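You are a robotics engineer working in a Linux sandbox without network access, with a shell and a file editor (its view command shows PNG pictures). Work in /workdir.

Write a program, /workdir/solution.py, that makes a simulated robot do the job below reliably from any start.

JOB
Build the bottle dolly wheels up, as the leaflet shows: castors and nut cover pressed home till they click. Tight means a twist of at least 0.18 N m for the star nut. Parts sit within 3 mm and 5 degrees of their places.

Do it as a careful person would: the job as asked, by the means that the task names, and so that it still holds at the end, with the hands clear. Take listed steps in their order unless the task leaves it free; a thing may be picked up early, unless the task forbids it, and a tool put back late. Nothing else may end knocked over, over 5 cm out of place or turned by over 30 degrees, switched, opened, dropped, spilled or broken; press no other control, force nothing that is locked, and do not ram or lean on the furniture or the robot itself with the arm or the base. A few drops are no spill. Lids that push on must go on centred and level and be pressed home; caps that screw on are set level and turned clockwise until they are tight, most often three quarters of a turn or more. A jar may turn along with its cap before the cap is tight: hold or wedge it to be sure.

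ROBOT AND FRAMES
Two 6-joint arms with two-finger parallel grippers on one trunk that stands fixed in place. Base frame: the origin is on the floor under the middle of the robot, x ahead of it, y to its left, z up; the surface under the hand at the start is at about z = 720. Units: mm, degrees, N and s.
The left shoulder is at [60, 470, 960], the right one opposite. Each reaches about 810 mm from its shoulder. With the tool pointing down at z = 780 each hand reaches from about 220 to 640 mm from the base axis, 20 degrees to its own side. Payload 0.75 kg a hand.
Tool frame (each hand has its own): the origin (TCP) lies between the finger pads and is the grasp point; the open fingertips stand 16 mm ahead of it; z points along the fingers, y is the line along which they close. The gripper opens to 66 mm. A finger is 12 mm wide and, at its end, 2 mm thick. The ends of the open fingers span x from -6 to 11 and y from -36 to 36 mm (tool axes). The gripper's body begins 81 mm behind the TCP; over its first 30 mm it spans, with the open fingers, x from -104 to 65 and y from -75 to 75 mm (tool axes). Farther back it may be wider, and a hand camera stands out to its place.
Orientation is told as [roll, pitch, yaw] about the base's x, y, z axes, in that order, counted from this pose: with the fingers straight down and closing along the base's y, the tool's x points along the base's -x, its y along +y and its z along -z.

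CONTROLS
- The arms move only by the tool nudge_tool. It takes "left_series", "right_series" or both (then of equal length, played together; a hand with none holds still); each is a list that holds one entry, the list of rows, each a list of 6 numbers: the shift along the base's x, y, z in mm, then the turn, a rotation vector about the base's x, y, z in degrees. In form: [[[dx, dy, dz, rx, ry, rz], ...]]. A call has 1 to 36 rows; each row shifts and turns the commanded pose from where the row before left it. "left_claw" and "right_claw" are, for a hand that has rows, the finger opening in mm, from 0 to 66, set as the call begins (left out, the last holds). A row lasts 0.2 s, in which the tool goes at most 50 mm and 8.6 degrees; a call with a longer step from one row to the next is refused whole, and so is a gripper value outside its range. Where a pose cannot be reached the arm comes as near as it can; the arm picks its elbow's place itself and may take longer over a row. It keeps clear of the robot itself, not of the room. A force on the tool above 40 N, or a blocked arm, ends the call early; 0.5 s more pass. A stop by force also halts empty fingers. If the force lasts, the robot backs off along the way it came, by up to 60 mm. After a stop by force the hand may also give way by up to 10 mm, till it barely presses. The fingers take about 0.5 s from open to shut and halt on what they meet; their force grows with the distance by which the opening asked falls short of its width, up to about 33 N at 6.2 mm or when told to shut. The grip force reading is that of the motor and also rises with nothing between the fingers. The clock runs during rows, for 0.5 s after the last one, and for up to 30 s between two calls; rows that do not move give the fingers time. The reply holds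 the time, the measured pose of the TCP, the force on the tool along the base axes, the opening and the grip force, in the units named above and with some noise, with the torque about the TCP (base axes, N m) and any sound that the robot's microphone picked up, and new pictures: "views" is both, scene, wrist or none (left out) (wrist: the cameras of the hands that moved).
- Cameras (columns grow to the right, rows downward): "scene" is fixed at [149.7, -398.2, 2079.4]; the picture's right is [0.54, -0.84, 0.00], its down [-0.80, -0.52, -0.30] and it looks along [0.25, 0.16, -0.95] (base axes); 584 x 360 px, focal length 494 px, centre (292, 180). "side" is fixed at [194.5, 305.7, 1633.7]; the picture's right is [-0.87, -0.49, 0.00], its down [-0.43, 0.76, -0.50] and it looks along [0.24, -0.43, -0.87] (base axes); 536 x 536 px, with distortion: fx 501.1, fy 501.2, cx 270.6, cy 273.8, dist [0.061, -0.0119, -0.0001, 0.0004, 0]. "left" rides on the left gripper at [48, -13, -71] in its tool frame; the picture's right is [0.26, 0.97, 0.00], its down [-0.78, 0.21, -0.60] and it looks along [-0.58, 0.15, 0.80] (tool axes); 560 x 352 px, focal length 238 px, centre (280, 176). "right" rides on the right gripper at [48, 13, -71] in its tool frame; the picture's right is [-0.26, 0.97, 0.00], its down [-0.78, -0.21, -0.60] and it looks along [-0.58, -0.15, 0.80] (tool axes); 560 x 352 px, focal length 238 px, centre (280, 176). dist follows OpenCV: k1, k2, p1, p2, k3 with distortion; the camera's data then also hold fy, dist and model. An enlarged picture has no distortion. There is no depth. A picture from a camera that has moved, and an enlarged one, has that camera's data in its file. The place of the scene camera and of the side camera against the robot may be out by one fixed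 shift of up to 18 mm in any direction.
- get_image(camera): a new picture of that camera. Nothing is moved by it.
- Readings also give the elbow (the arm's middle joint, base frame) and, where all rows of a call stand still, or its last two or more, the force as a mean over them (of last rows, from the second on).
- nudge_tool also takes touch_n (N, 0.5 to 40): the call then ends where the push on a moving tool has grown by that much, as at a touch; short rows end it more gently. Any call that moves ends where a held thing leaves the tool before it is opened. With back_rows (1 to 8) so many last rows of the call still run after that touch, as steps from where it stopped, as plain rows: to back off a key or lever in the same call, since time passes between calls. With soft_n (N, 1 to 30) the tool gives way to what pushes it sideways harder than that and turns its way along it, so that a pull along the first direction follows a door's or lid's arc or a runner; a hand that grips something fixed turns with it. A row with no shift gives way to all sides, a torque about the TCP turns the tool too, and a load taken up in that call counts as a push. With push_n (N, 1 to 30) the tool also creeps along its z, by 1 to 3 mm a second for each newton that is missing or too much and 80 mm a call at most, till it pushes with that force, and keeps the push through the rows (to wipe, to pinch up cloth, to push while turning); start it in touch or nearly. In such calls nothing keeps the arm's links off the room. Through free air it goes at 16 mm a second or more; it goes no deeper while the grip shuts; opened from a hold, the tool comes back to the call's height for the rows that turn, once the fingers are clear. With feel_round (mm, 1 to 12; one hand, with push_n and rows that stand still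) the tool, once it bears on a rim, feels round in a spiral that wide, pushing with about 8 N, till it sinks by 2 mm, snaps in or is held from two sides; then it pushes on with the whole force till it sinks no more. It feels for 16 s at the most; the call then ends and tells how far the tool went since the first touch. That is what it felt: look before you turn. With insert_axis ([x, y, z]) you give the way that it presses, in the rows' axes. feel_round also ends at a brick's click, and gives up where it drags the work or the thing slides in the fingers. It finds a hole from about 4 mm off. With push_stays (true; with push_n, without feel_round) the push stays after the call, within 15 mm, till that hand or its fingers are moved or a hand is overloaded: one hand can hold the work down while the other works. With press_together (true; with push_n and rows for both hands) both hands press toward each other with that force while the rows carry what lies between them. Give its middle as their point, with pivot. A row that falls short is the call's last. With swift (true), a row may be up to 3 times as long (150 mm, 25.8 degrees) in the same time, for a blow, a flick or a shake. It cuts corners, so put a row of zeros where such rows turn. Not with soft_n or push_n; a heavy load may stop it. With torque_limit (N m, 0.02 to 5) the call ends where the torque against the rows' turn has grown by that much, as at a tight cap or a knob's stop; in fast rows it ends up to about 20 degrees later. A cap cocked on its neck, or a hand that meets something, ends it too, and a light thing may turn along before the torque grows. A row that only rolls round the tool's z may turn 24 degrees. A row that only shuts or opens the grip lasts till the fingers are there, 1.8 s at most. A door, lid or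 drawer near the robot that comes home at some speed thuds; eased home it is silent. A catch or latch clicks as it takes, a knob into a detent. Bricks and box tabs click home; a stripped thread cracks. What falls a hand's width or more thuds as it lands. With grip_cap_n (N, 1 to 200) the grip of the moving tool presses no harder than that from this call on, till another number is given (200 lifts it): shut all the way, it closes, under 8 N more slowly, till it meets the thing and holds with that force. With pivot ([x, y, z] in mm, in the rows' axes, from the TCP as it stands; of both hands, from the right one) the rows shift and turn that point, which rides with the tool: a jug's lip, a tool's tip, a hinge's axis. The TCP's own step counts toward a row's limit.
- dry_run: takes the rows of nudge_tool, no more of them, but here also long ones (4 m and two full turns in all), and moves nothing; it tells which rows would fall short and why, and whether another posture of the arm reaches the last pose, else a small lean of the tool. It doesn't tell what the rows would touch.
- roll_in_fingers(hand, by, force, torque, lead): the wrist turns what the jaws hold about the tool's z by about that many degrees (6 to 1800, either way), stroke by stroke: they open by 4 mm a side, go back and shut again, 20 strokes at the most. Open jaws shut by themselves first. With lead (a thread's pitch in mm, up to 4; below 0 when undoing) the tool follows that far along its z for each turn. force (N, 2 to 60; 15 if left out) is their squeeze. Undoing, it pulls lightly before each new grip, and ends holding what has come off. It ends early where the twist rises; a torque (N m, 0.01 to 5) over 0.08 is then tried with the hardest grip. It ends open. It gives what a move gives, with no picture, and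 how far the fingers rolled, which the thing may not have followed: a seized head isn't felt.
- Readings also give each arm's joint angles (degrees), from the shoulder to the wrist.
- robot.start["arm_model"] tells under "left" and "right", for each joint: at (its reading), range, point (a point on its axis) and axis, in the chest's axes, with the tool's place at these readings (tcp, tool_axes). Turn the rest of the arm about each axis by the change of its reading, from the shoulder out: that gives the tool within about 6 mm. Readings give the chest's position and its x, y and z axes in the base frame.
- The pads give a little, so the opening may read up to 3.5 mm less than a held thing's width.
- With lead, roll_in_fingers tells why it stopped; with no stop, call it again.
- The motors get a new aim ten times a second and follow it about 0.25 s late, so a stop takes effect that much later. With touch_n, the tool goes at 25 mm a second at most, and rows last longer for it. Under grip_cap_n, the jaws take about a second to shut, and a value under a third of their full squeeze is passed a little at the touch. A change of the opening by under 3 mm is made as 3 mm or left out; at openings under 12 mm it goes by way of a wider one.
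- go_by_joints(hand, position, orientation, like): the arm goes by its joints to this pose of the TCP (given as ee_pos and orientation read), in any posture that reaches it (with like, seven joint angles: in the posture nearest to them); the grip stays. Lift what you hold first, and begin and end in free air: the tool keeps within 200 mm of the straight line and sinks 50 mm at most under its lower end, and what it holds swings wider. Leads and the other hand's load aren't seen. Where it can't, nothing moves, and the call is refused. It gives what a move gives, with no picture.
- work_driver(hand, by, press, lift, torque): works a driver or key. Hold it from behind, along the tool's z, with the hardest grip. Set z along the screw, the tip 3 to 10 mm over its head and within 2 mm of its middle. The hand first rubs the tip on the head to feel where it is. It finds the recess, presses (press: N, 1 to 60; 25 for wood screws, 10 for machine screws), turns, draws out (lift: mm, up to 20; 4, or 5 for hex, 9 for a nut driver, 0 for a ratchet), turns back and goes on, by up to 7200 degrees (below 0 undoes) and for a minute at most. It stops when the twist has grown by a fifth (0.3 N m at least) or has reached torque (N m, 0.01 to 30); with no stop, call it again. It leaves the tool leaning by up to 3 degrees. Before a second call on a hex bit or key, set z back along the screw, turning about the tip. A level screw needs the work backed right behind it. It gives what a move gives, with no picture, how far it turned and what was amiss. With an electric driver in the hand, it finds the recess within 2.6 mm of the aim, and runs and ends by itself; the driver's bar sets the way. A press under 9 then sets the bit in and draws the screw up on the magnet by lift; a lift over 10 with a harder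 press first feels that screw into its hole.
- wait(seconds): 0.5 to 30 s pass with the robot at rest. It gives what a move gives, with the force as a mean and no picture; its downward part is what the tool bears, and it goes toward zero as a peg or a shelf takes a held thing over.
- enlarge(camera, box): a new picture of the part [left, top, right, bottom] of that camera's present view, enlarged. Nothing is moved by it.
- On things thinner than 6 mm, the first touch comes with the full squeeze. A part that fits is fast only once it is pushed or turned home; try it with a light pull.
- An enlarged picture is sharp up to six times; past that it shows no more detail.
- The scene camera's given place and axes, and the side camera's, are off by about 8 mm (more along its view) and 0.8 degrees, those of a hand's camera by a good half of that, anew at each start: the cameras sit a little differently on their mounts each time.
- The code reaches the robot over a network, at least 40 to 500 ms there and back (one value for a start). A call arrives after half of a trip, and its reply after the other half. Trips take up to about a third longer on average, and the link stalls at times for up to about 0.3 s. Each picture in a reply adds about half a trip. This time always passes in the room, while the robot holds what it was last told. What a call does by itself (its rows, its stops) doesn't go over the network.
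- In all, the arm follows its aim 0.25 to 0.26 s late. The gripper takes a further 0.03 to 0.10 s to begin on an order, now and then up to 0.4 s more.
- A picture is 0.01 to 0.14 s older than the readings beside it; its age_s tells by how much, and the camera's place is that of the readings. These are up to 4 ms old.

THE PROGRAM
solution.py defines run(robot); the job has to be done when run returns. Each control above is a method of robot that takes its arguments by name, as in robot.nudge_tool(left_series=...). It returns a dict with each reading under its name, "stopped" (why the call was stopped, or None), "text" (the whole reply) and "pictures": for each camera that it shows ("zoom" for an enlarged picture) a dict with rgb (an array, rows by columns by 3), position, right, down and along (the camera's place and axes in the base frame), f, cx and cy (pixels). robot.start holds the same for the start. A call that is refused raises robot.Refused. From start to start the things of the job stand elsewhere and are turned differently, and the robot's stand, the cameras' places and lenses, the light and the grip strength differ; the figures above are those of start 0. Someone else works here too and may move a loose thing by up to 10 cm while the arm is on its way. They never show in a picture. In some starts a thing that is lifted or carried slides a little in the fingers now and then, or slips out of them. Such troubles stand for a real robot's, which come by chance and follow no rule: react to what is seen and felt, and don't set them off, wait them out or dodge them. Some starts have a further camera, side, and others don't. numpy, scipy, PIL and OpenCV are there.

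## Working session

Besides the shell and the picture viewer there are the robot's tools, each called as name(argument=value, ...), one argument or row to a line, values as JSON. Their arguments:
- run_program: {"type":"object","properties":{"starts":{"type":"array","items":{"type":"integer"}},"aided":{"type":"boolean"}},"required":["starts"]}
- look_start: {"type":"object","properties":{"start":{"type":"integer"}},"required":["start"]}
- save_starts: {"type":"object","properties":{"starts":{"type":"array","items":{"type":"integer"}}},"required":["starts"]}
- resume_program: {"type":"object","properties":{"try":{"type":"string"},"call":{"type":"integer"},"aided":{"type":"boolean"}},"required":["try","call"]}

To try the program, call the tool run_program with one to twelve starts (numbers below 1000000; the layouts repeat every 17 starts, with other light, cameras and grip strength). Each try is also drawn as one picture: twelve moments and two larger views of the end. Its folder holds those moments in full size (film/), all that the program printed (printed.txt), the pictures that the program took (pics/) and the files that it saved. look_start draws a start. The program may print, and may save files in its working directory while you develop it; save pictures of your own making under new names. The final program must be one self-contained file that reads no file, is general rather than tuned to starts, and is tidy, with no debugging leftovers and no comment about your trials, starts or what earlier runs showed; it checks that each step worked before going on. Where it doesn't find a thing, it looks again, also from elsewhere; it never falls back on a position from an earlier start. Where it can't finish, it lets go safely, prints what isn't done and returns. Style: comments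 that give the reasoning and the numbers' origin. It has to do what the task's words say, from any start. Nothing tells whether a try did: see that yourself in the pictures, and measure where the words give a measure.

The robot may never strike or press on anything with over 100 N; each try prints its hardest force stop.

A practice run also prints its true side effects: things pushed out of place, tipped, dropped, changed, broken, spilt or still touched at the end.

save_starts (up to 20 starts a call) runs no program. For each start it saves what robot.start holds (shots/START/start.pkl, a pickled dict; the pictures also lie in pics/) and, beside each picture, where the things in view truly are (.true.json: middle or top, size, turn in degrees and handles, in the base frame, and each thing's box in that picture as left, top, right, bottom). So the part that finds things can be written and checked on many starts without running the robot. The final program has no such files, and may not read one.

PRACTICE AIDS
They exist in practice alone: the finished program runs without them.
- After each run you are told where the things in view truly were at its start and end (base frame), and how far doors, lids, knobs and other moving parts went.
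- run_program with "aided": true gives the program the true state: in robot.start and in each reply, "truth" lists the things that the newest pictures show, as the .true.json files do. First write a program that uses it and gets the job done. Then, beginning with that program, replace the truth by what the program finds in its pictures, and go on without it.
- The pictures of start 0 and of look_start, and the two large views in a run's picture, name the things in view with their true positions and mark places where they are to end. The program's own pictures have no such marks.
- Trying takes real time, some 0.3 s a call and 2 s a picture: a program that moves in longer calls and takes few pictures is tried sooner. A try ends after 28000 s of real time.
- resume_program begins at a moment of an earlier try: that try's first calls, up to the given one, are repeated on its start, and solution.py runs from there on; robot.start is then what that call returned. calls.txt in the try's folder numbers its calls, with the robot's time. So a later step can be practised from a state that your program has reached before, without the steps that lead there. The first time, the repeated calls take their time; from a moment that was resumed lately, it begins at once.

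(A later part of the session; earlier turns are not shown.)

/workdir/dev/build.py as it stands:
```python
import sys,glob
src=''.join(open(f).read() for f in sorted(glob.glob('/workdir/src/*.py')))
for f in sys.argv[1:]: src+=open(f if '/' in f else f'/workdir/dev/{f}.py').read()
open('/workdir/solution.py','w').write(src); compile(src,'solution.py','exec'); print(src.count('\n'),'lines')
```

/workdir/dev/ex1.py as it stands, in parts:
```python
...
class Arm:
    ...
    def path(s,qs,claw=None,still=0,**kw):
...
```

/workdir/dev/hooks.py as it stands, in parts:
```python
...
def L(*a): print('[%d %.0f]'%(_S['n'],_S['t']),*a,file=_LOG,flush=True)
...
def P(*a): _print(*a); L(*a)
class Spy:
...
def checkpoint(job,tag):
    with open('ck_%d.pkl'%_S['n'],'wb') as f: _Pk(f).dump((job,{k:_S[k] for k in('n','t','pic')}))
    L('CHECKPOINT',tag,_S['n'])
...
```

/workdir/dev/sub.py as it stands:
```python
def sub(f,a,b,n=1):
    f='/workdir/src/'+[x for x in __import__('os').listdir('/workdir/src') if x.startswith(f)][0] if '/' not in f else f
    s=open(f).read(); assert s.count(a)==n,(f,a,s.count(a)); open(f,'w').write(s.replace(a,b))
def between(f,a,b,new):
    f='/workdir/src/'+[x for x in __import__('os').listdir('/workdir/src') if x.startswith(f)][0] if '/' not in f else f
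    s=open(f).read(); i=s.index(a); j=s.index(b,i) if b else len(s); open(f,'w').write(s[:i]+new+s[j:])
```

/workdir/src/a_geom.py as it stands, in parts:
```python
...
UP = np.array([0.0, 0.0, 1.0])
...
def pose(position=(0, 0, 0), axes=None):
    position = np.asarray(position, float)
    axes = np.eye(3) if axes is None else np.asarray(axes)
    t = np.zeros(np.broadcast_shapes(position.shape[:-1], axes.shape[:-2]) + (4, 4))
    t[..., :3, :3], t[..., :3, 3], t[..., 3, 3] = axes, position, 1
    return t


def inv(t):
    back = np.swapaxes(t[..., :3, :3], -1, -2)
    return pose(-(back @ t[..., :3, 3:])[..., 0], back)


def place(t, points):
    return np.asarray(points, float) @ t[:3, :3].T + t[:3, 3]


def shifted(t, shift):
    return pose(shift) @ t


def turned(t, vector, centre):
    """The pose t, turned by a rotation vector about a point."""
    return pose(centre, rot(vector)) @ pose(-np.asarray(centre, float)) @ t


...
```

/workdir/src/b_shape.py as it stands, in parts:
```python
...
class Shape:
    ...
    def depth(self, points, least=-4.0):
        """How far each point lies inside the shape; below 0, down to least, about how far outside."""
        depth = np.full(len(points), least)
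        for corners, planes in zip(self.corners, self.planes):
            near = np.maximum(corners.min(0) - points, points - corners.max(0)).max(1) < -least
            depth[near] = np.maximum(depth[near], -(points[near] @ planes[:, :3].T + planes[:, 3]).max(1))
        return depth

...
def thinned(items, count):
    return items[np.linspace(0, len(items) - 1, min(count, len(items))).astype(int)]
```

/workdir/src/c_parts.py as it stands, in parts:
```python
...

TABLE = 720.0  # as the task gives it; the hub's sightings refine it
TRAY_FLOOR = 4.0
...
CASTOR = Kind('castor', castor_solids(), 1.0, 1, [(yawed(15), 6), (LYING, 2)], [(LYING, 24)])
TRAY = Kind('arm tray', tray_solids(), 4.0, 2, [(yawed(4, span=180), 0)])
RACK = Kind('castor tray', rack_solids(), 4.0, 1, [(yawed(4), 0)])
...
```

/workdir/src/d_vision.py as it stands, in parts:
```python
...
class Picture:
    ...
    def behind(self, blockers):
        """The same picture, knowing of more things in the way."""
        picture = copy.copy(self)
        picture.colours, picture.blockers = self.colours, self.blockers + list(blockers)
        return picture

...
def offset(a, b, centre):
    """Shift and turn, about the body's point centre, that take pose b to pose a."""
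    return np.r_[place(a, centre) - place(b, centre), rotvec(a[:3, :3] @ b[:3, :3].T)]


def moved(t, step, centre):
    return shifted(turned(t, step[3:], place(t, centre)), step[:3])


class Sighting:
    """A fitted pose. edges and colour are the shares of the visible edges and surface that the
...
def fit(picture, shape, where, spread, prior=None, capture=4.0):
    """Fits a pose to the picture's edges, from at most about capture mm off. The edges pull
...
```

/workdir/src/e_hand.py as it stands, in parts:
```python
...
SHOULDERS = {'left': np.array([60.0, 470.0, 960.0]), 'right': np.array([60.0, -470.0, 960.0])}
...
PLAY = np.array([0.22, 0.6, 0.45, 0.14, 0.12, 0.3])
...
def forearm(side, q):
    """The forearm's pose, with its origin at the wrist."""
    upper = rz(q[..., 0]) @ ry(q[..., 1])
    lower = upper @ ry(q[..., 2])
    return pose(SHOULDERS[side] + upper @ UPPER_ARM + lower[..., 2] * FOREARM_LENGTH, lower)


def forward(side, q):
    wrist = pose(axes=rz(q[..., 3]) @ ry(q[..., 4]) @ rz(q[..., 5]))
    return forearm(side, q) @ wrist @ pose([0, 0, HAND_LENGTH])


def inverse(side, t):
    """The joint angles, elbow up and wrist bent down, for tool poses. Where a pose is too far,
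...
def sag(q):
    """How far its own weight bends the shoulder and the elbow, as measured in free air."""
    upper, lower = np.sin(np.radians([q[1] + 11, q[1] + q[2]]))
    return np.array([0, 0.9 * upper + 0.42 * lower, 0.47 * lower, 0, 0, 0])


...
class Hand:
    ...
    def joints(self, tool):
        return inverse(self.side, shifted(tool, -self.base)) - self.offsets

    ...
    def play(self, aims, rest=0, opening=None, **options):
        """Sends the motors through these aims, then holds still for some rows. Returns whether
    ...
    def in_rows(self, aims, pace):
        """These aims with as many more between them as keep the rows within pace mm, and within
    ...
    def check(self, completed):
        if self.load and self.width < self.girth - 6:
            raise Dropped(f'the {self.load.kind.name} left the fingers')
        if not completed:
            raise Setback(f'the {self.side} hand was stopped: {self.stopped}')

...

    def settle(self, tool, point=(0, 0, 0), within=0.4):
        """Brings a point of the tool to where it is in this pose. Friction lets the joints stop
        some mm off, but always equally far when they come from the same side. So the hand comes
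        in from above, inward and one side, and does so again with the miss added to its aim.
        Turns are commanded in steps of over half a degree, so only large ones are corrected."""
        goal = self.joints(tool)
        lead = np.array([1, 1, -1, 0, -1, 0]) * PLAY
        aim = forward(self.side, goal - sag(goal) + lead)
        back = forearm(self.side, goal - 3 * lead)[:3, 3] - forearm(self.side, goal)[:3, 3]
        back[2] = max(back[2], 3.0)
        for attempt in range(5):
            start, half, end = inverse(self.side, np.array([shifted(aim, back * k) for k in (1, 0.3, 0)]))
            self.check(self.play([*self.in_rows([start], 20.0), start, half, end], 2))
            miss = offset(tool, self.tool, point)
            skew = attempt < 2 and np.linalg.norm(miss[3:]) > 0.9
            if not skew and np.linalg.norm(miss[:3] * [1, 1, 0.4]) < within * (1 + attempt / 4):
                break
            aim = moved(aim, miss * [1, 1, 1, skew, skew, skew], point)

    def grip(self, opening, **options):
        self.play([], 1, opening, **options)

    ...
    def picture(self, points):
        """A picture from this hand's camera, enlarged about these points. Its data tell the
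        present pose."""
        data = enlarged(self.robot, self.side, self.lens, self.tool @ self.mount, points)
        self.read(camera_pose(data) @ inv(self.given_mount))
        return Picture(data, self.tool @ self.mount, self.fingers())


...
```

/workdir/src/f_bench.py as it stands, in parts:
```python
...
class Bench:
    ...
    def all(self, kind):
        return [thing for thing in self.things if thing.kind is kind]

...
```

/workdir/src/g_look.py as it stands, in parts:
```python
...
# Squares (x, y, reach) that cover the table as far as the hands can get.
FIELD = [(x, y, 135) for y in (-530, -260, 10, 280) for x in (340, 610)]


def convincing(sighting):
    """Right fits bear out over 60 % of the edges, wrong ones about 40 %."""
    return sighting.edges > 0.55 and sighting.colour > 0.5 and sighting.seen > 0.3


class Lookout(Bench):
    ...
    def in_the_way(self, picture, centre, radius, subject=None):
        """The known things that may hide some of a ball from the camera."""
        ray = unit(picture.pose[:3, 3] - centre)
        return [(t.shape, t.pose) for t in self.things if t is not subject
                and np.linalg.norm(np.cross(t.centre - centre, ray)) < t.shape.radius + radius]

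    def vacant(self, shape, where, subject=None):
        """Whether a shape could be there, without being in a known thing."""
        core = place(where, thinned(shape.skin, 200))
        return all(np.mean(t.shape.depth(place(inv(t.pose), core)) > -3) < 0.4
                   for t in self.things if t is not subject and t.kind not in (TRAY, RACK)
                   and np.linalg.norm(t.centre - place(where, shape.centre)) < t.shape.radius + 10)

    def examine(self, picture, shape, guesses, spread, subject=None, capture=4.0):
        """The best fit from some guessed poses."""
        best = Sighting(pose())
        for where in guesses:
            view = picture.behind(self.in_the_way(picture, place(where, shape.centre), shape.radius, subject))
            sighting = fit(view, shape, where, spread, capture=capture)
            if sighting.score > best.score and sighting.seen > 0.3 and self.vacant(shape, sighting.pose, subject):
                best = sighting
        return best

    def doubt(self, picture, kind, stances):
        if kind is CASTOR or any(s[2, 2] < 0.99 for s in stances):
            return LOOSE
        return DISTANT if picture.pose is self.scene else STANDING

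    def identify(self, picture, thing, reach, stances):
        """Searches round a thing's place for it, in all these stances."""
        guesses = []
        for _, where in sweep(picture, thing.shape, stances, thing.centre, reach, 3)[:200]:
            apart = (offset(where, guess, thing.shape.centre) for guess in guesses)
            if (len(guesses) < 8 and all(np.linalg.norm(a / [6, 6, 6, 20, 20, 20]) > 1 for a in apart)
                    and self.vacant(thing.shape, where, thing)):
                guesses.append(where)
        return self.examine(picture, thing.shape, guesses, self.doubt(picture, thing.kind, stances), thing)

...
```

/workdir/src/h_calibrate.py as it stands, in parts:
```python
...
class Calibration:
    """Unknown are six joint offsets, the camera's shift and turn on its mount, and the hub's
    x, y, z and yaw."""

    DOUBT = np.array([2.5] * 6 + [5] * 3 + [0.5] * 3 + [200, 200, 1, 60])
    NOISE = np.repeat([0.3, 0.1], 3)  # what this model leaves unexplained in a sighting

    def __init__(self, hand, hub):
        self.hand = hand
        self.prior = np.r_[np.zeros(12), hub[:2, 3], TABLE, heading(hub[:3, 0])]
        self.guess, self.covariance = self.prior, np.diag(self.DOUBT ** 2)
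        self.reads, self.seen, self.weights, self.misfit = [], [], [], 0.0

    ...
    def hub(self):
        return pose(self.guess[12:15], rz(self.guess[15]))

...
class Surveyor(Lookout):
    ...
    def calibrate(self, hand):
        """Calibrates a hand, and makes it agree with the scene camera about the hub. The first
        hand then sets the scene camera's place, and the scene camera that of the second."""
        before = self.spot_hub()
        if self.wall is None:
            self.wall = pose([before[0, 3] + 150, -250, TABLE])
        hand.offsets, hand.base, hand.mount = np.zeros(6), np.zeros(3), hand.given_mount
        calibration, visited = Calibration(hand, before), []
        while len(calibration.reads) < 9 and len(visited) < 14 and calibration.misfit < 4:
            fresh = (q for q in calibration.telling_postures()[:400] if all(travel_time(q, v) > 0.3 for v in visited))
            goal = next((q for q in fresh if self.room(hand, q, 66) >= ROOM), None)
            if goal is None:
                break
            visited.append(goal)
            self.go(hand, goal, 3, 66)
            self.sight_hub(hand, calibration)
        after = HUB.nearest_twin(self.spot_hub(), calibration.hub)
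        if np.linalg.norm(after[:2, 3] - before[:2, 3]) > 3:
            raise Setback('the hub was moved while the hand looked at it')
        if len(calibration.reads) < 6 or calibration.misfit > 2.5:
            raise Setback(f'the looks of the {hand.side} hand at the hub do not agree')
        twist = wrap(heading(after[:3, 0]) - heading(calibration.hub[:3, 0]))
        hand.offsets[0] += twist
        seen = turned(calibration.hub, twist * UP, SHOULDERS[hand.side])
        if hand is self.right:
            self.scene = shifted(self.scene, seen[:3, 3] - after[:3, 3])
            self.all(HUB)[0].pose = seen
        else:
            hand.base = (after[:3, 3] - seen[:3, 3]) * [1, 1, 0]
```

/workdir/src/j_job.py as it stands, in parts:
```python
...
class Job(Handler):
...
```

View /workdir/view/a.png

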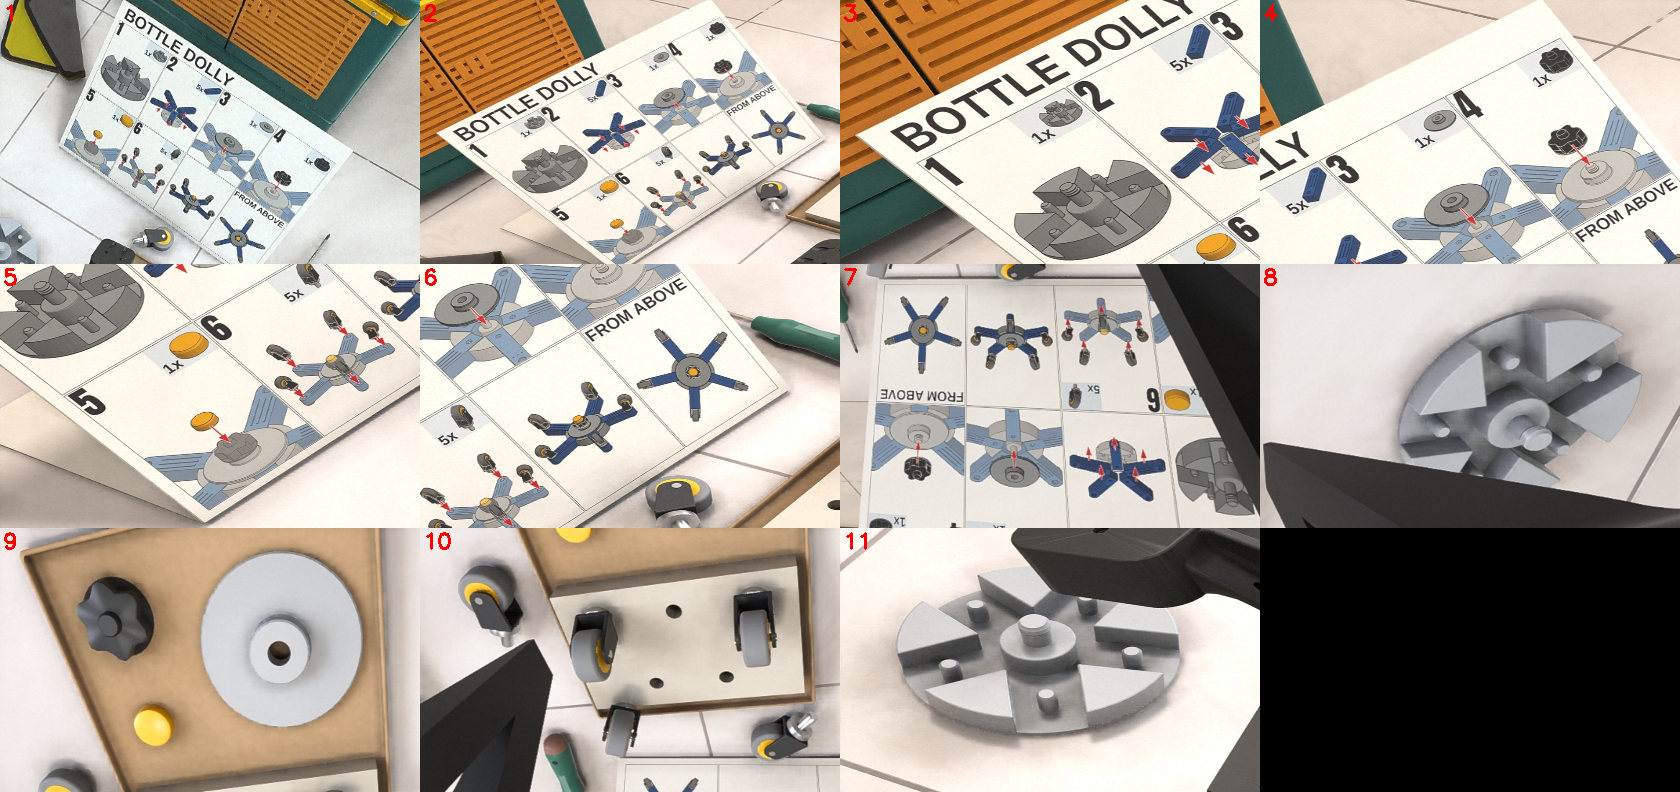

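```bash
cd /workdir; python3 - <<'E'
import cv2
a=cv2.imread('runs/002_start0/pics/006_zoom.png'); b=cv2.imread('runs/002_start0/pics/007_zoom.png'); print(a.shape)
import numpy as np
h,w=a.shape[:2]
c=a[int(.15*h):int(.82*h),int(.25*w):int(.82*w)]
c=cv2.resize(c,None,fx=1300/c.shape[1],fy=1300/c.shape[1],interpolation=cv2.INTER_CUBIC)
cv2.imwrite('view/a.png',c)
E
cat shots/0/pics/000_scene.true.json | python3 -c "
import json,sys
d=json.load(sys.stdin)
print(d.keys())
for t in d['things']: print(t)" | cut -c1-330
```

```text
(536, 536, 3)
dict_keys(['time_s', 'things'])
{'name': 'dolly hub', 'centre': [528.0, -112.0, 745.0], 'size': [124.0, 124.0, 51.0], 'yaw': -108.0, 'tilt': 0, 'foot_top_z': [720.0, 771.0], 'box': [260, 142, 303, 186]}
{'name': 'dolly arm', 'centre': [408.0, 231.0, 736.0], 'size': [128.0, 30.0, 27.0], 'yaw': -97.0, 'tilt': 3, 'foot_top_z': [719.0, 752.0], 'box': [141, 116, 178, 150]}
{'name': 'dolly arm', 'centre': [464.0, 225.0, 736.0], 'size': [128.0, 30.0, 27.0], 'yaw': -97.0, 'tilt': 3, 'foot_top_z': [719.0, 752.0], 'box': [153, 103, 191, 137]}
{'name': 'dolly arm', 'centre': [520.0, 218.0, 736.0], 'size': [128.0, 30.0, 27.0], 'yaw': -97.0, 'tilt': 3, 'foot_top_z': [719.0, 752.0], 'box': [167, 90, 204, 123]}
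{'name': 'dolly arm', 'centre': [575.0, 212.0, 736.0], 'size': [128.0, 30.0, 27.0], 'yaw': -97.0, 'tilt': 3, 'foot_top_z': [719.0, 752.0], 'box': [180, 77, 217, 110]}
{'name': 'dolly arm', 'centre': [631.0, 205.0, 736.0], 'size': [128.0, 30.0, 27.0], 'yaw': -97.0, 'tilt': 3, 'foot_top_z': [719.0, 752.0], 'box': [193, 64, 230, 96]}
{'name': 'clamp plate', 'centre': [430.0, -355.0, 731.0], 'size': [104.0, 104.0, 15.0], 'yaw': -90.0, 'tilt': 0, 'foot_top_z': [724.0, 739.0], 'box': [331, 227, 355, 258]}
{'name': 'star nut', 'centre': [395.0, -455.0, 734.0], 'size': [46.0, 46.0, 21.0], 'yaw': -90.0, 'tilt': 0, 'foot_top_z': [724.0, 745.0], 'box': [352, 261, 369, 279]}
{'name': 'nut cover', 'centre': [465.0, -455.0, 729.0], 'size': [28.0, 28.0, 11.0], 'yaw': -90.0, 'tilt': 0, 'foot_top_z': [724.0, 735.0], 'box': [368, 243, 379, 254]}
{'name': 'castor', 'centre': [543.0, -333.0, 755.0], 'size': [31.0, 28.0, 59.0], 'yaw': 0.0, 'tilt': 0, 'foot_top_z': [726.0, 785.0], 'box': [346, 189, 360, 204]}
{'name': 'castor', 'centre': [530.0, -545.0, 734.0], 'size': [31.0, 28.0, 59.0], 'yaw': -107.0, 'tilt': 90, 'foot_top_z': [720.0, 748.0], 'box': [408, 237, 423, 256]}
{'name': 'castor', 'centre': [543.0, -457.0, 755.0], 'size': [31.0, 28.0, 59.0], 'yaw': 0.0, 'tilt': 0, 'foot_top_z': [726.0, 785.0], 'box': [383, 214, 400, 230]}
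{'name': 'castor', 'centre': [693.0, -314.0, 734.0], 'size': [31.0, 28.0, 59.0], 'yaw': -131.0, 'tilt': 90, 'foot_top_z': [720.0, 748.0], 'box': [362, 149, 384, 160]}
{'name': 'castor', 'centre': [640.0, -463.0, 755.0], 'size': [31.0, 28.0, 59.0], 'yaw': 155.0, 'tilt': 4, 'foot_top_z': [725.0, 786.0], 'box': [404, 187, 417, 202]}
{'name': 'first castor wheel', 'centre': [550.0, -333.0, 778.0], 'moves': 'turns', 'axis': [0.0, -1.0, 0.0], 'pivot': [550.0, -333.0, 778.0], 'now': -0.0, 'shut_open': [0.0, 360.0], 'box': [347, 187, 360, 202]}
{'name': 'third castor wheel', 'centre': [550.0, -457.0, 778.0], 'moves': 'turns', 'axis': [0.0, -1.0, 0.0], 'pivot': [550.0, -457.0, 778.0], 'now': 0.0, 'shut_open': [0.0, 360.0], 'box': [387, 211, 400, 227]}
```

View /workdir/view/a.png

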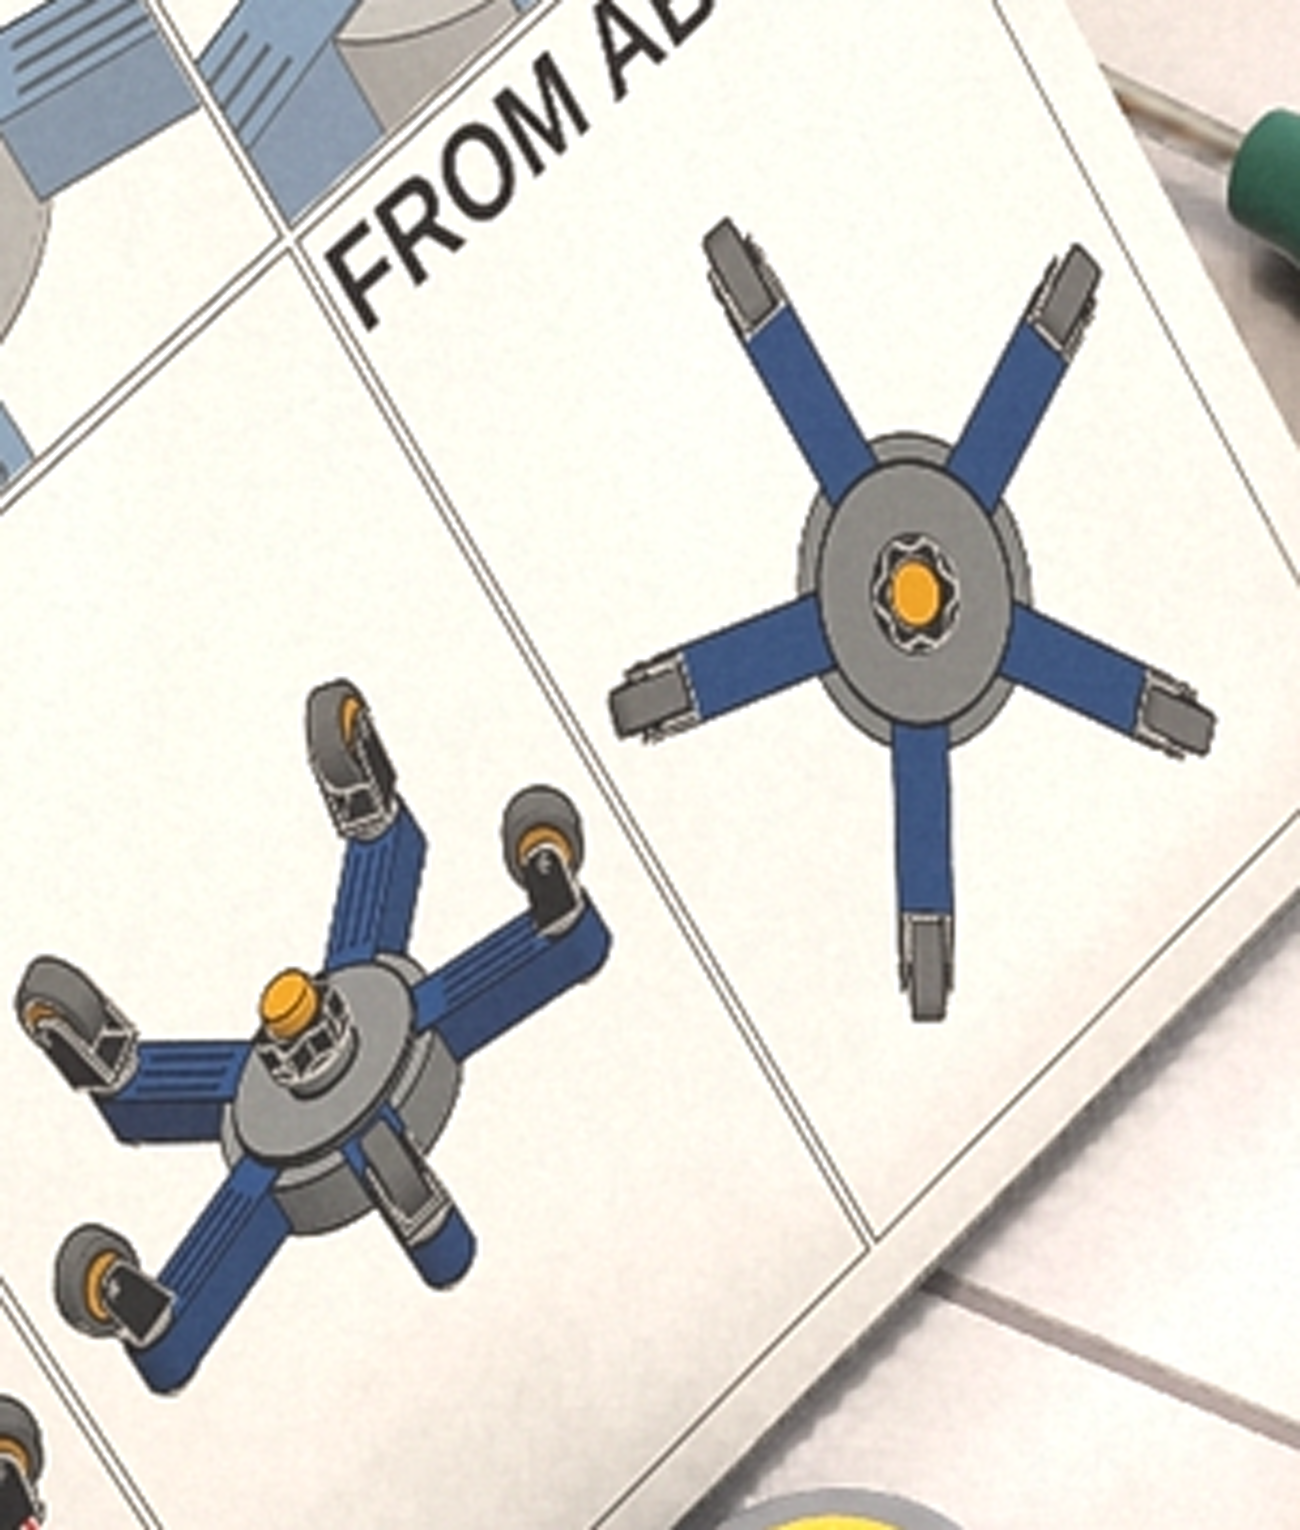

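```bash
cd /workdir
python3 - <<'E'
import sys; sys.path.insert(0,'dev')
from sub import *
between('e_hand','    def settle(self','    def grip(self','''    def settle(self, tool, point=(0, 0, 0), within=0.4, way=-UP):
        """Brings a point of the tool to where it is in this pose, ready to go on in the direction
        way. Friction lets the joints stop some mm off, but always equally far when they come
        from the same side. So each joint comes in the way it will go on, and does so again with
        the miss added to the aim. Turns are commanded in steps of over half a degree, so only
        large ones are corrected."""
        goal = self.joints(tool)
        lead = np.where(self.joints(shifted(tool, 4 * way)) >= goal - 1e-3, PLAY, -PLAY) * [1, 1, 1, 0, 1, 0]
        aim = forward(self.side, goal - sag(goal) + lead)
        back = forearm(self.side, goal - 2.8 * lead)[:3, 3] - forearm(self.side, goal)[:3, 3]
        back -= way * max(0, 3 + back @ way)
        for attempt in range(5):
            start, half, end = inverse(self.side, np.array([shifted(aim, back * k) for k in (1, 0.3, 0)]))
            self.check(self.play([*self.in_rows([start], 25.0), start, half, end], 2))
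            miss = offset(tool, self.tool, point)
            skew = attempt < 2 and np.linalg.norm(miss[3:]) > 0.9
            if not skew and np.linalg.norm(miss[:3] - 0.6 * way * (way @ miss[:3])) < within * (1 + attempt / 4):
                break
            aim = moved(aim, miss * [1, 1, 1, skew, skew, skew], point)

''')
between('g_look','    def vacant(self','    def doubt(self','''    def vacant(self, shape, where, subject=None):
        """Whether a shape could be there, without being in a known thing."""
        core = place(where, thinned(shape.skin, 200))
        return all(np.mean(t.shape.depth(place(inv(t.pose), core)) > -2) < 0.15
                   for t in self.things if t is not subject and t.kind not in (TRAY, RACK)
                   and np.linalg.norm(t.centre - place(where, shape.centre)) < t.shape.radius + shape.radius)

    def examine(self, picture, shape, guesses, spread, subject=None, capture=4.0, free=False):
        """The best fit from some guessed poses; with free, of those clear of all other things."""
        best = Sighting(pose())
        for where in guesses:
            view = picture.behind(self.in_the_way(picture, place(where, shape.centre), shape.radius, subject))
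            sighting = fit(view, shape, where, spread, capture=capture)
            if (sighting.score > best.score and sighting.seen > LEAST_SEEN
                    and (not free or self.vacant(shape, sighting.pose, subject))):
                best = sighting
        return best

''')
sub('g_look',"return self.examine(picture, thing.shape, guesses, self.doubt(picture, thing.kind, stances), thing)","return self.examine(picture, thing.shape, guesses, self.doubt(picture, thing.kind, stances), thing, free=True)")
sub('g_look','''def convincing(sighting):''','''LEAST_SEEN = 0.25  # the share of a thing's edges that must be in view


def convincing(sighting):''')
sub('g_look',"(340, 610)]\n\n\nLEAST","(340, 610)]\nLEAST")
sub('g_look',"sighting.seen > 0.3\n","sighting.seen > LEAST_SEEN\n")
sub('h_cal',"[200, 200, 1, 60]","[200, 200, 2.5, 60]")
sub('h_cal','''        seen = turned(calibration.hub, twist * UP, SHOULDERS[hand.side])
''','''        hand.base = UP * (TABLE - calibration.hub[2, 3])
        seen = shifted(turned(calibration.hub, twist * UP, SHOULDERS[hand.side]), hand.base)
''')
sub('h_cal',"hand.base = (after[:3, 3] - seen[:3, 3]) * [1, 1, 0]","hand.base += (after[:3, 3] - seen[:3, 3]) * [1, 1, 0]")
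sub('c_parts',"TABLE = 720.0  # as the task gives it; the hub's sightings refine it","TABLE = 720.0  # as the task gives it; the calibration measures heights from here")
E
cat > dev/m1.py <<'E'

def report(robot,b):
    T=[t for t in robot._r.get_image(camera='scene').get('truth') or [] if 'size' in t]; _S['n']+=1
    out=[]
    for t in b.things:
        if t.kind in (TRAY,RACK): continue
        c=place(t.pose,(2.9,0,29.5)) if t.kind is CASTOR else t.centre
        d=[np.subtract(c,u['centre']) for u in T if t.kind.name in u['name']]
        d=min(d,key=np.linalg.norm) if d else np.full(3,999.)
        L('thing',t.kind.name,c,'tilt %.0f'%t.tilt,'err',d)
        if np.linalg.norm(d)>12: out.append((t.kind.name,c.round(0).tolist()))
    return out
def run(robot):
    robot=Spy(robot); b=Job(robot); T0=time.time()
    def tr(f,*a):
        for _ in range(3):
            try: f(*a); break
            except Setback as e: P('setback',e)
        checkpoint(b,f.__name__)
    tr(b.calibrate,b.right)
    tr(b.take_stock)
    P('t',_S['t'],'%.0fs'%(time.time()-T0),'off',report(robot,b),len(b.things),b.right.base)
E
python3 dev/build.py hooks m1
```

```text
1562 lines
```

run_program(
  starts=[0,1,2,4,5,6],
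  aided=true,
)

```text
start 0: the program ran to its end; ended at 128 s after 89 calls; force stops 0; side effects: none; picture: runs/016_start0/film.png
truly, at the start (base frame, mm): dolly hub middle [528.0, -112.0, 745.0], turned -108.0 degrees; dolly arm middle [408.0, 231.0, 736.0], turned -97.0 degrees; dolly arm middle [464.0, 225.0, 736.0], turned -97.0 degrees; dolly arm middle [520.0, 218.0, 736.0], turned -97.0 degrees; dolly arm middle [575.0, 212.0, 736.0], turned -97.0 degrees; dolly arm middle [631.0, 205.0, 736.0], turned -97.0 degrees; clamp plate middle [430.0, -355.0, 731.0], turned -90.0 degrees; star nut middle [395.0, -455.0, 734.0], turned -90.0 degrees; nut cover middle [465.0, -455.0, 729.0], turned -90.0 degrees; castor middle [543.0, -333.0, 755.0], turned 0.0 degrees; castor middle [530.0, -545.0, 734.0], turned -107.0 degrees; castor middle [543.0, -457.0, 755.0], turned 0.0 degrees; castor middle [693.0, -314.0, 734.0], turned -131.0 degrees; castor middle [640.0, -463.0, 755.0], turned 155.0 degrees; first castor wheel middle [550.0, -333.0, 778.0], turned to -0.0 degrees (shut 0.0, open 360.0); third castor wheel middle [550.0, -457.0, 778.0], turned to 0.0 degrees (shut 0.0, open 360.0)
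truly, at the end (base frame, mm): dolly hub middle [528.0, -112.0, 745.0], turned -108.0 degrees; dolly arm middle [408.0, 231.0, 736.0], turned -97.0 degrees; dolly arm middle [464.0, 225.0, 736.0], turned -97.0 degrees; dolly arm middle [520.0, 218.0, 736.0], turned -97.0 degrees; dolly arm middle [575.0, 212.0, 736.0], turned -97.0 degrees; dolly arm middle [631.0, 205.0, 736.0], turned -97.0 degrees; clamp plate middle [430.0, -355.0, 731.0], turned -90.0 degrees; star nut middle [395.0, -455.0, 734.0], turned -90.0 degrees; nut cover middle [465.0, -455.0, 729.0], turned -90.0 degrees; castor middle [543.0, -333.0, 755.0], turned 0.0 degrees; castor middle [530.0, -545.0, 734.0], turned -107.0 degrees; castor middle [543.0, -457.0, 755.0], turned 0.0 degrees; castor middle [693.0, -314.0, 734.0], turned -131.0 degrees; castor middle [640.0, -463.0, 755.0], turned 155.0 degrees; third castor wheel middle [550.0, -457.0, 778.0], turned to 0.0 degrees (shut 0.0, open 360.0); second castor wheel middle [507.0, -546.0, 734.0], turned to 0.0 degrees (shut 0.0, open 360.0)
truly, parts that move: first castor wheel turns from 0 (shut) to 360 (open) degrees: -0 at the start, -0 to -0 on the way, -0 at the end; third castor wheel turns from 0 (shut) to 360 (open) degrees: 0 at the start, 0 to 0 on the way, 0 at the end; second castor wheel turns from 0 (shut) to 360 (open) degrees: 0 at the start, 0 to 0 on the way, 0 at the end; fourth castor wheel turns from 0 (shut) to 360 (open) degrees: -18.9 at the start, -18.9 to -18.9 on the way, -18.9 at the end; fifth castor wheel turns from 0 (shut) to 360 (open) degrees: -0.1 at the start, -0.1 to -0.1 on the way, -0.1 at the end
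t 124.6 224s off [('hub', [537.0, -121.0, 746.0]), ('arm', [644.0, 199.0, 735.0]), ('arm', [531.0, 213.0, 735.0]), ('arm', [588.0, 208.0, 735.0]), ('clamp plate', [435.0, -367.0, 732.0]), ('star nut', [400.0, -467.0, 735.0]), ('nut cover', [469.0, -468.0, 729.0]), ('castor', [549.0, -345.0, 761.0]), ('castor', [696.0, -328.0, 751.0]), ('castor', [548.0, -470.0, 764.0]), ('castor', [645.0, -477.0, 761.0])] 16 [0.   0.   1.25]

start 1: the program ran to its end; ended at 84 s after 60 calls; force stops 0; side effects: none; picture: runs/016_start1/film.png
truly, at the start (base frame, mm): dolly hub middle [400.0, -39.0, 745.0], turned 170.0 degrees; dolly arm middle [264.0, 284.0, 736.0], turned -105.0 degrees; dolly arm middle [318.0, 270.0, 736.0], turned -105.0 degrees; dolly arm middle [372.0, 255.0, 736.0], turned -105.0 degrees; dolly arm middle [426.0, 240.0, 736.0], turned -105.0 degrees; dolly arm middle [480.0, 226.0, 736.0], turned -105.0 degrees; clamp plate middle [254.0, -341.0, 731.0], turned -93.0 degrees; star nut middle [248.0, -438.0, 734.0], turned -86.0 degrees; nut cover middle [318.0, -434.0, 729.0], turned -86.0 degrees; castor middle [524.0, -253.0, 736.0], turned 48.0 degrees; castor middle [392.0, -369.0, 755.0], turned 4.0 degrees; castor middle [396.0, -431.0, 755.0], turned 4.0 degrees; castor middle [343.0, -324.0, 738.0], turned -170.0 degrees; castor middle [464.0, -395.0, 755.0], turned 4.0 degrees; fifth castor wheel middle [471.0, -395.0, 778.0], turned to -0.0 degrees (shut 0.0, open 360.0); second castor wheel middle [399.0, -368.0, 778.0], turned to -0.0 degrees (shut 0.0, open 360.0)
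truly, at the end (base frame, mm): dolly hub middle [400.0, -39.0, 745.0], turned 170.0 degrees; dolly arm middle [264.0, 284.0, 736.0], turned -105.0 degrees; dolly arm middle [318.0, 270.0, 736.0], turned -105.0 degrees; dolly arm middle [372.0, 255.0, 736.0], turned -105.0 degrees; dolly arm middle [426.0, 240.0, 736.0], turned -105.0 degrees; dolly arm middle [480.0, 226.0, 736.0], turned -105.0 degrees; clamp plate middle [254.0, -341.0, 731.0], turned -93.0 degrees; star nut middle [248.0, -438.0, 734.0], turned -86.0 degrees; nut cover middle [318.0, -434.0, 729.0], turned -86.0 degrees; castor middle [524.0, -253.0, 736.0], turned 48.0 degrees; castor middle [392.0, -369.0, 755.0], turned 4.0 degrees; castor middle [396.0, -431.0, 755.0], turned 4.0 degrees; castor middle [343.0, -324.0, 738.0], turned -170.0 degrees; castor middle [464.0, -395.0, 755.0], turned 4.0 degrees; third castor wheel middle [403.0, -430.0, 778.0], turned to -0.0 degrees (shut 0.0, open 360.0); cabinet top panel middle [284.0, -865.0, 740.0], turned -94.0 degrees
truly, parts that move: fifth castor wheel turns from 0 (shut) to 360 (open) degrees: -0 at the start, -0 to -0 on the way, -0 at the end; second castor wheel turns from 0 (shut) to 360 (open) degrees: -0 at the start, -0 to -0 on the way, -0 at the end; third castor wheel turns from 0 (shut) to 360 (open) degrees: -0 at the start, -0 to -0 on the way, -0 at the end; first castor wheel turns from 0 (shut) to 360 (open) degrees: 2.8 at the start, 2.8 to 2.8 on the way, 2.8 at the end; fourth castor wheel turns from 0 (shut) to 360 (open) degrees: 0 at the start, 0 to 0 on the way, 0 at the end
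t 57.7 149s off [('castor', [394.0, -371.0, 767.0]), ('castor', [467.0, -399.0, 767.0]), ('castor', [398.0, -435.0, 767.0]), ('castor', [344.0, -324.0, 752.0])] 16 [0.   0.   1.83]

start 2: the program ran to its end; ended at 68 s after 54 calls; force stops 0; side effects: none; picture: runs/016_start2/film.png
truly, at the start (base frame, mm): dolly hub middle [412.0, -33.0, 745.0], turned 179.0 degrees; dolly arm middle [266.0, 270.0, 736.0], turned -89.0 degrees; dolly arm middle [322.0, 271.0, 736.0], turned -89.0 degrees; dolly arm middle [378.0, 272.0, 736.0], turned -89.0 degrees; dolly arm middle [434.0, 273.0, 736.0], turned -89.0 degrees; dolly arm middle [490.0, 275.0, 736.0], turned -89.0 degrees; clamp plate middle [280.0, -305.0, 731.0], turned -90.0 degrees; star nut middle [227.0, -404.0, 734.0], turned 84.0 degrees; nut cover middle [315.0, -405.0, 729.0], turned -90.0 degrees; castor middle [388.0, -214.0, 734.0], turned -117.0 degrees; castor middle [393.0, -345.0, 755.0], turned 0.0 degrees; castor middle [495.0, -225.0, 737.0], turned -102.0 degrees; castor middle [463.0, -314.0, 755.0], turned 0.0 degrees; castor middle [463.0, -376.0, 755.0], turned 0.0 degrees; fourth castor wheel middle [470.0, -314.0, 778.0], turned to -0.0 degrees (shut 0.0, open 360.0); second castor wheel middle [400.0, -345.0, 778.0], turned to -0.0 degrees (shut 0.0, open 360.0)
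truly, at the end (base frame, mm): dolly hub middle [412.0, -33.0, 745.0], turned 179.0 degrees; dolly arm middle [266.0, 270.0, 736.0], turned -89.0 degrees; dolly arm middle [322.0, 271.0, 736.0], turned -89.0 degrees; dolly arm middle [378.0, 272.0, 736.0], turned -89.0 degrees; dolly arm middle [434.0, 273.0, 736.0], turned -89.0 degrees; dolly arm middle [490.0, 275.0, 736.0], turned -89.0 degrees; clamp plate middle [280.0, -305.0, 731.0], turned -90.0 degrees; star nut middle [227.0, -404.0, 734.0], turned 84.0 degrees; nut cover middle [315.0, -405.0, 729.0], turned -90.0 degrees; castor middle [388.0, -214.0, 734.0], turned -117.0 degrees; castor middle [393.0, -345.0, 755.0], turned 0.0 degrees; castor middle [495.0, -225.0, 737.0], turned -102.0 degrees; castor middle [463.0, -314.0, 755.0], turned 0.0 degrees; castor middle [463.0, -376.0, 755.0], turned 0.0 degrees; cabinet top panel middle [284.0, -865.0, 740.0], turned -94.0 degrees; second castor wheel middle [400.0, -345.0, 778.0], turned to -0.0 degrees (shut 0.0, open 360.0)
truly, parts that move: fourth castor wheel turns from 0 (shut) to 360 (open) degrees: -0 at the start, -0 to -0 on the way, -0 at the end; second castor wheel turns from 0 (shut) to 360 (open) degrees: -0 at the start, -0 to -0 on the way, -0 at the end; third castor wheel turns from 0 (shut) to 360 (open) degrees: -2.9 at the start, -2.9 to -2.9 on the way, -2.9 at the end; first castor wheel turns from 0 (shut) to 360 (open) degrees: 0 at the start, 0 to 0 on the way, 0 at the end
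t 52.9 123s off [('arm', [498.0, 266.0, 735.0]), ('castor', [465.0, -388.0, 757.0])] 16 [0.   0.   0.54]

start 4: the program ran to its end; ended at 69 s after 51 calls; force stops 0; side effects: none; picture: runs/016_start4/film.png
truly, at the start (base frame, mm): dolly hub middle [422.0, -16.0, 745.0], turned -73.0 degrees; dolly arm middle [308.0, 286.0, 736.0], turned -94.0 degrees; dolly arm middle [364.0, 282.0, 736.0], turned -94.0 degrees; dolly arm middle [420.0, 278.0, 736.0], turned -94.0 degrees; dolly arm middle [476.0, 275.0, 736.0], turned -94.0 degrees; dolly arm middle [532.0, 271.0, 736.0], turned -94.0 degrees; clamp plate middle [306.0, -299.0, 731.0], turned -126.0 degrees; star nut middle [293.0, -427.0, 734.0], turned -177.0 degrees; nut cover middle [349.0, -409.0, 729.0], turned -89.0 degrees; castor middle [538.0, -228.0, 742.0], turned 120.0 degrees; castor middle [426.0, -347.0, 755.0], turned 1.0 degrees; castor middle [528.0, -513.0, 735.0], turned -163.0 degrees; castor middle [525.0, -315.0, 753.0], turned -180.0 degrees; castor middle [563.0, -360.0, 736.0], turned -52.0 degrees; second castor wheel middle [433.0, -347.0, 778.0], turned to -0.0 degrees (shut 0.0, open 360.0); fourth castor wheel middle [513.0, -317.0, 773.0], turned to -0.0 degrees (shut 0.0, open 360.0)
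truly, at the end (base frame, mm): dolly hub middle [422.0, -16.0, 745.0], turned -73.0 degrees; dolly arm middle [308.0, 286.0, 736.0], turned -94.0 degrees; dolly arm middle [364.0, 282.0, 736.0], turned -94.0 degrees; dolly arm middle [420.0, 278.0, 736.0], turned -94.0 degrees; dolly arm middle [476.0, 275.0, 736.0], turned -94.0 degrees; dolly arm middle [532.0, 271.0, 736.0], turned -94.0 degrees; clamp plate middle [306.0, -299.0, 731.0], turned -126.0 degrees; star nut middle [293.0, -427.0, 734.0], turned -177.0 degrees; nut cover middle [349.0, -409.0, 729.0], turned -89.0 degrees; castor middle [538.0, -228.0, 742.0], turned 120.0 degrees; castor middle [426.0, -347.0, 755.0], turned 1.0 degrees; castor middle [528.0, -513.0, 735.0], turned -163.0 degrees; castor middle [525.0, -315.0, 753.0], turned -180.0 degrees; castor middle [563.0, -360.0, 736.0], turned -52.0 degrees; cabinet top panel middle [334.0, -865.0, 740.0], turned -94.0 degrees; third castor wheel middle [505.0, -519.0, 740.0], turned to 2.9 degrees (shut 0.0, open 360.0)
truly, parts that move: second castor wheel turns from 0 (shut) to 360 (open) degrees: -0 at the start, -0 to -0 on the way, -0 at the end; fourth castor wheel turns from 0 (shut) to 360 (open) degrees: -0 at the start, -0 to -0 on the way, -0 at the end; third castor wheel turns from 0 (shut) to 360 (open) degrees: 2.9 at the start, 2.9 to 2.9 on the way, 2.9 at the end; first castor wheel turns from 0 (shut) to 360 (open) degrees: -6.5 at the start, -6.5 to -6.5 on the way, -6.5 at the end
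t 53.8 113s off [('castor', [532.0, -284.0, 759.0])] 16 [0.   0.   2.88]

start 5: the program ran to its end; ended at 99 s after 59 calls; force stops 0; side effects: none; picture: runs/016_start5/film.png
truly, at the start (base frame, mm): dolly hub middle [462.0, -37.0, 745.0], turned 20.0 degrees; dolly arm middle [341.0, 169.0, 736.0], turned -73.0 degrees; dolly arm middle [394.0, 185.0, 736.0], turned -73.0 degrees; dolly arm middle [448.0, 201.0, 736.0], turned -73.0 degrees; dolly arm middle [502.0, 217.0, 736.0], turned -73.0 degrees; dolly arm middle [555.0, 233.0, 736.0], turned -73.0 degrees; clamp plate middle [324.0, -252.0, 731.0], turned -98.0 degrees; star nut middle [258.0, -338.0, 734.0], turned 78.0 degrees; nut cover middle [345.0, -356.0, 729.0], turned -98.0 degrees; castor middle [439.0, -246.0, 755.0], turned -8.0 degrees; castor middle [584.0, -280.0, 734.0], turned -85.0 degrees; castor middle [421.0, -369.0, 755.0], turned -8.0 degrees; castor middle [504.0, -286.0, 755.0], turned -8.0 degrees; castor middle [523.0, -351.0, 755.0], turned 144.0 degrees; first castor wheel middle [446.0, -247.0, 778.0], turned to -0.0 degrees (shut 0.0, open 360.0); third castor wheel middle [428.0, -370.0, 778.0], turned to 0.0 degrees (shut 0.0, open 360.0)
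truly, at the end (base frame, mm): dolly hub middle [462.0, -37.0, 745.0], turned 20.0 degrees; dolly arm middle [341.0, 169.0, 736.0], turned -73.0 degrees; dolly arm middle [394.0, 185.0, 736.0], turned -73.0 degrees; dolly arm middle [448.0, 201.0, 736.0], turned -73.0 degrees; dolly arm middle [502.0, 217.0, 736.0], turned -73.0 degrees; dolly arm middle [555.0, 233.0, 736.0], turned -73.0 degrees; clamp plate middle [324.0, -252.0, 731.0], turned -98.0 degrees; star nut middle [258.0, -338.0, 734.0], turned 78.0 degrees; nut cover middle [345.0, -356.0, 729.0], turned -98.0 degrees; castor middle [439.0, -246.0, 755.0], turned -8.0 degrees; castor middle [584.0, -280.0, 734.0], turned -85.0 degrees; castor middle [421.0, -369.0, 755.0], turned -8.0 degrees; castor middle [504.0, -286.0, 755.0], turned -8.0 degrees; castor middle [523.0, -351.0, 755.0], turned 144.0 degrees; cabinet top panel middle [334.0, -865.0, 740.0], turned -94.0 degrees; third castor wheel middle [428.0, -370.0, 778.0], turned to 0.0 degrees (shut 0.0, open 360.0)
truly, parts that move: first castor wheel turns from 0 (shut) to 360 (open) degrees: -0 at the start, -0 to -0 on the way, -0 at the end; third castor wheel turns from 0 (shut) to 360 (open) degrees: 0 at the start, 0 to 0 on the way, 0 at the end; fourth castor wheel turns from 0 (shut) to 360 (open) degrees: 0 at the start, 0 to 0 on the way, 0 at the end
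t 60.5 154s off [] 16 [0.   0.   2.63]

start 6: the program ran to its end; ended at 75 s after 56 calls; force stops 0; side effects: none; picture: runs/016_start6/film.png
truly, at the start (base frame, mm): dolly hub middle [393.0, -65.0, 745.0], turned 80.0 degrees; dolly arm middle [250.0, 179.0, 736.0], turned -76.0 degrees; dolly arm middle [304.0, 193.0, 736.0], turned -76.0 degrees; dolly arm middle [359.0, 207.0, 736.0], turned -76.0 degrees; dolly arm middle [413.0, 220.0, 736.0], turned -76.0 degrees; dolly arm middle [467.0, 234.0, 736.0], turned -76.0 degrees; clamp plate middle [277.0, -301.0, 731.0], turned -48.0 degrees; star nut middle [238.0, -412.0, 734.0], turned -90.0 degrees; nut cover middle [308.0, -412.0, 729.0], turned -90.0 degrees; castor middle [385.0, -290.0, 755.0], turned 0.0 degrees; castor middle [385.0, -352.0, 755.0], turned 0.0 degrees; castor middle [519.0, -270.0, 741.0], turned 50.0 degrees; castor middle [521.0, -376.0, 738.0], turned -36.0 degrees; castor middle [455.0, -383.0, 755.0], turned 0.0 degrees; second castor wheel middle [393.0, -352.0, 778.0], turned to -0.0 degrees (shut 0.0, open 360.0); first castor wheel middle [393.0, -290.0, 778.0], turned to 0.0 degrees (shut 0.0, open 360.0)
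truly, at the end (base frame, mm): dolly hub middle [393.0, -65.0, 745.0], turned 80.0 degrees; dolly arm middle [250.0, 179.0, 736.0], turned -76.0 degrees; dolly arm middle [304.0, 193.0, 736.0], turned -76.0 degrees; dolly arm middle [359.0, 207.0, 736.0], turned -76.0 degrees; dolly arm middle [413.0, 220.0, 736.0], turned -76.0 degrees; dolly arm middle [467.0, 234.0, 736.0], turned -76.0 degrees; clamp plate middle [277.0, -301.0, 731.0], turned -48.0 degrees; star nut middle [238.0, -412.0, 734.0], turned -90.0 degrees; nut cover middle [308.0, -412.0, 729.0], turned -90.0 degrees; castor middle [385.0, -290.0, 755.0], turned 0.0 degrees; castor middle [385.0, -352.0, 755.0], turned 0.0 degrees; castor middle [519.0, -270.0, 741.0], turned 50.0 degrees; castor middle [521.0, -376.0, 738.0], turned -36.0 degrees; castor middle [455.0, -383.0, 755.0], turned 0.0 degrees; cabinet top panel middle [284.0, -865.0, 740.0], turned -94.0 degrees; second castor wheel middle [393.0, -352.0, 778.0], turned to -0.0 degrees (shut 0.0, open 360.0)
truly, parts that move: second castor wheel turns from 0 (shut) to 360 (open) degrees: -0 at the start, -0 to -0 on the way, -0 at the end; first castor wheel turns from 0 (shut) to 360 (open) degrees: 0 at the start, 0 to 0 on the way, 0 at the end; third castor wheel turns from 0 (shut) to 360 (open) degrees: -18.3 at the start, -18.3 to -18.3 on the way, -18.3 at the end
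t 54.9 131s off [] 16 [0.   0.   4.45]
```

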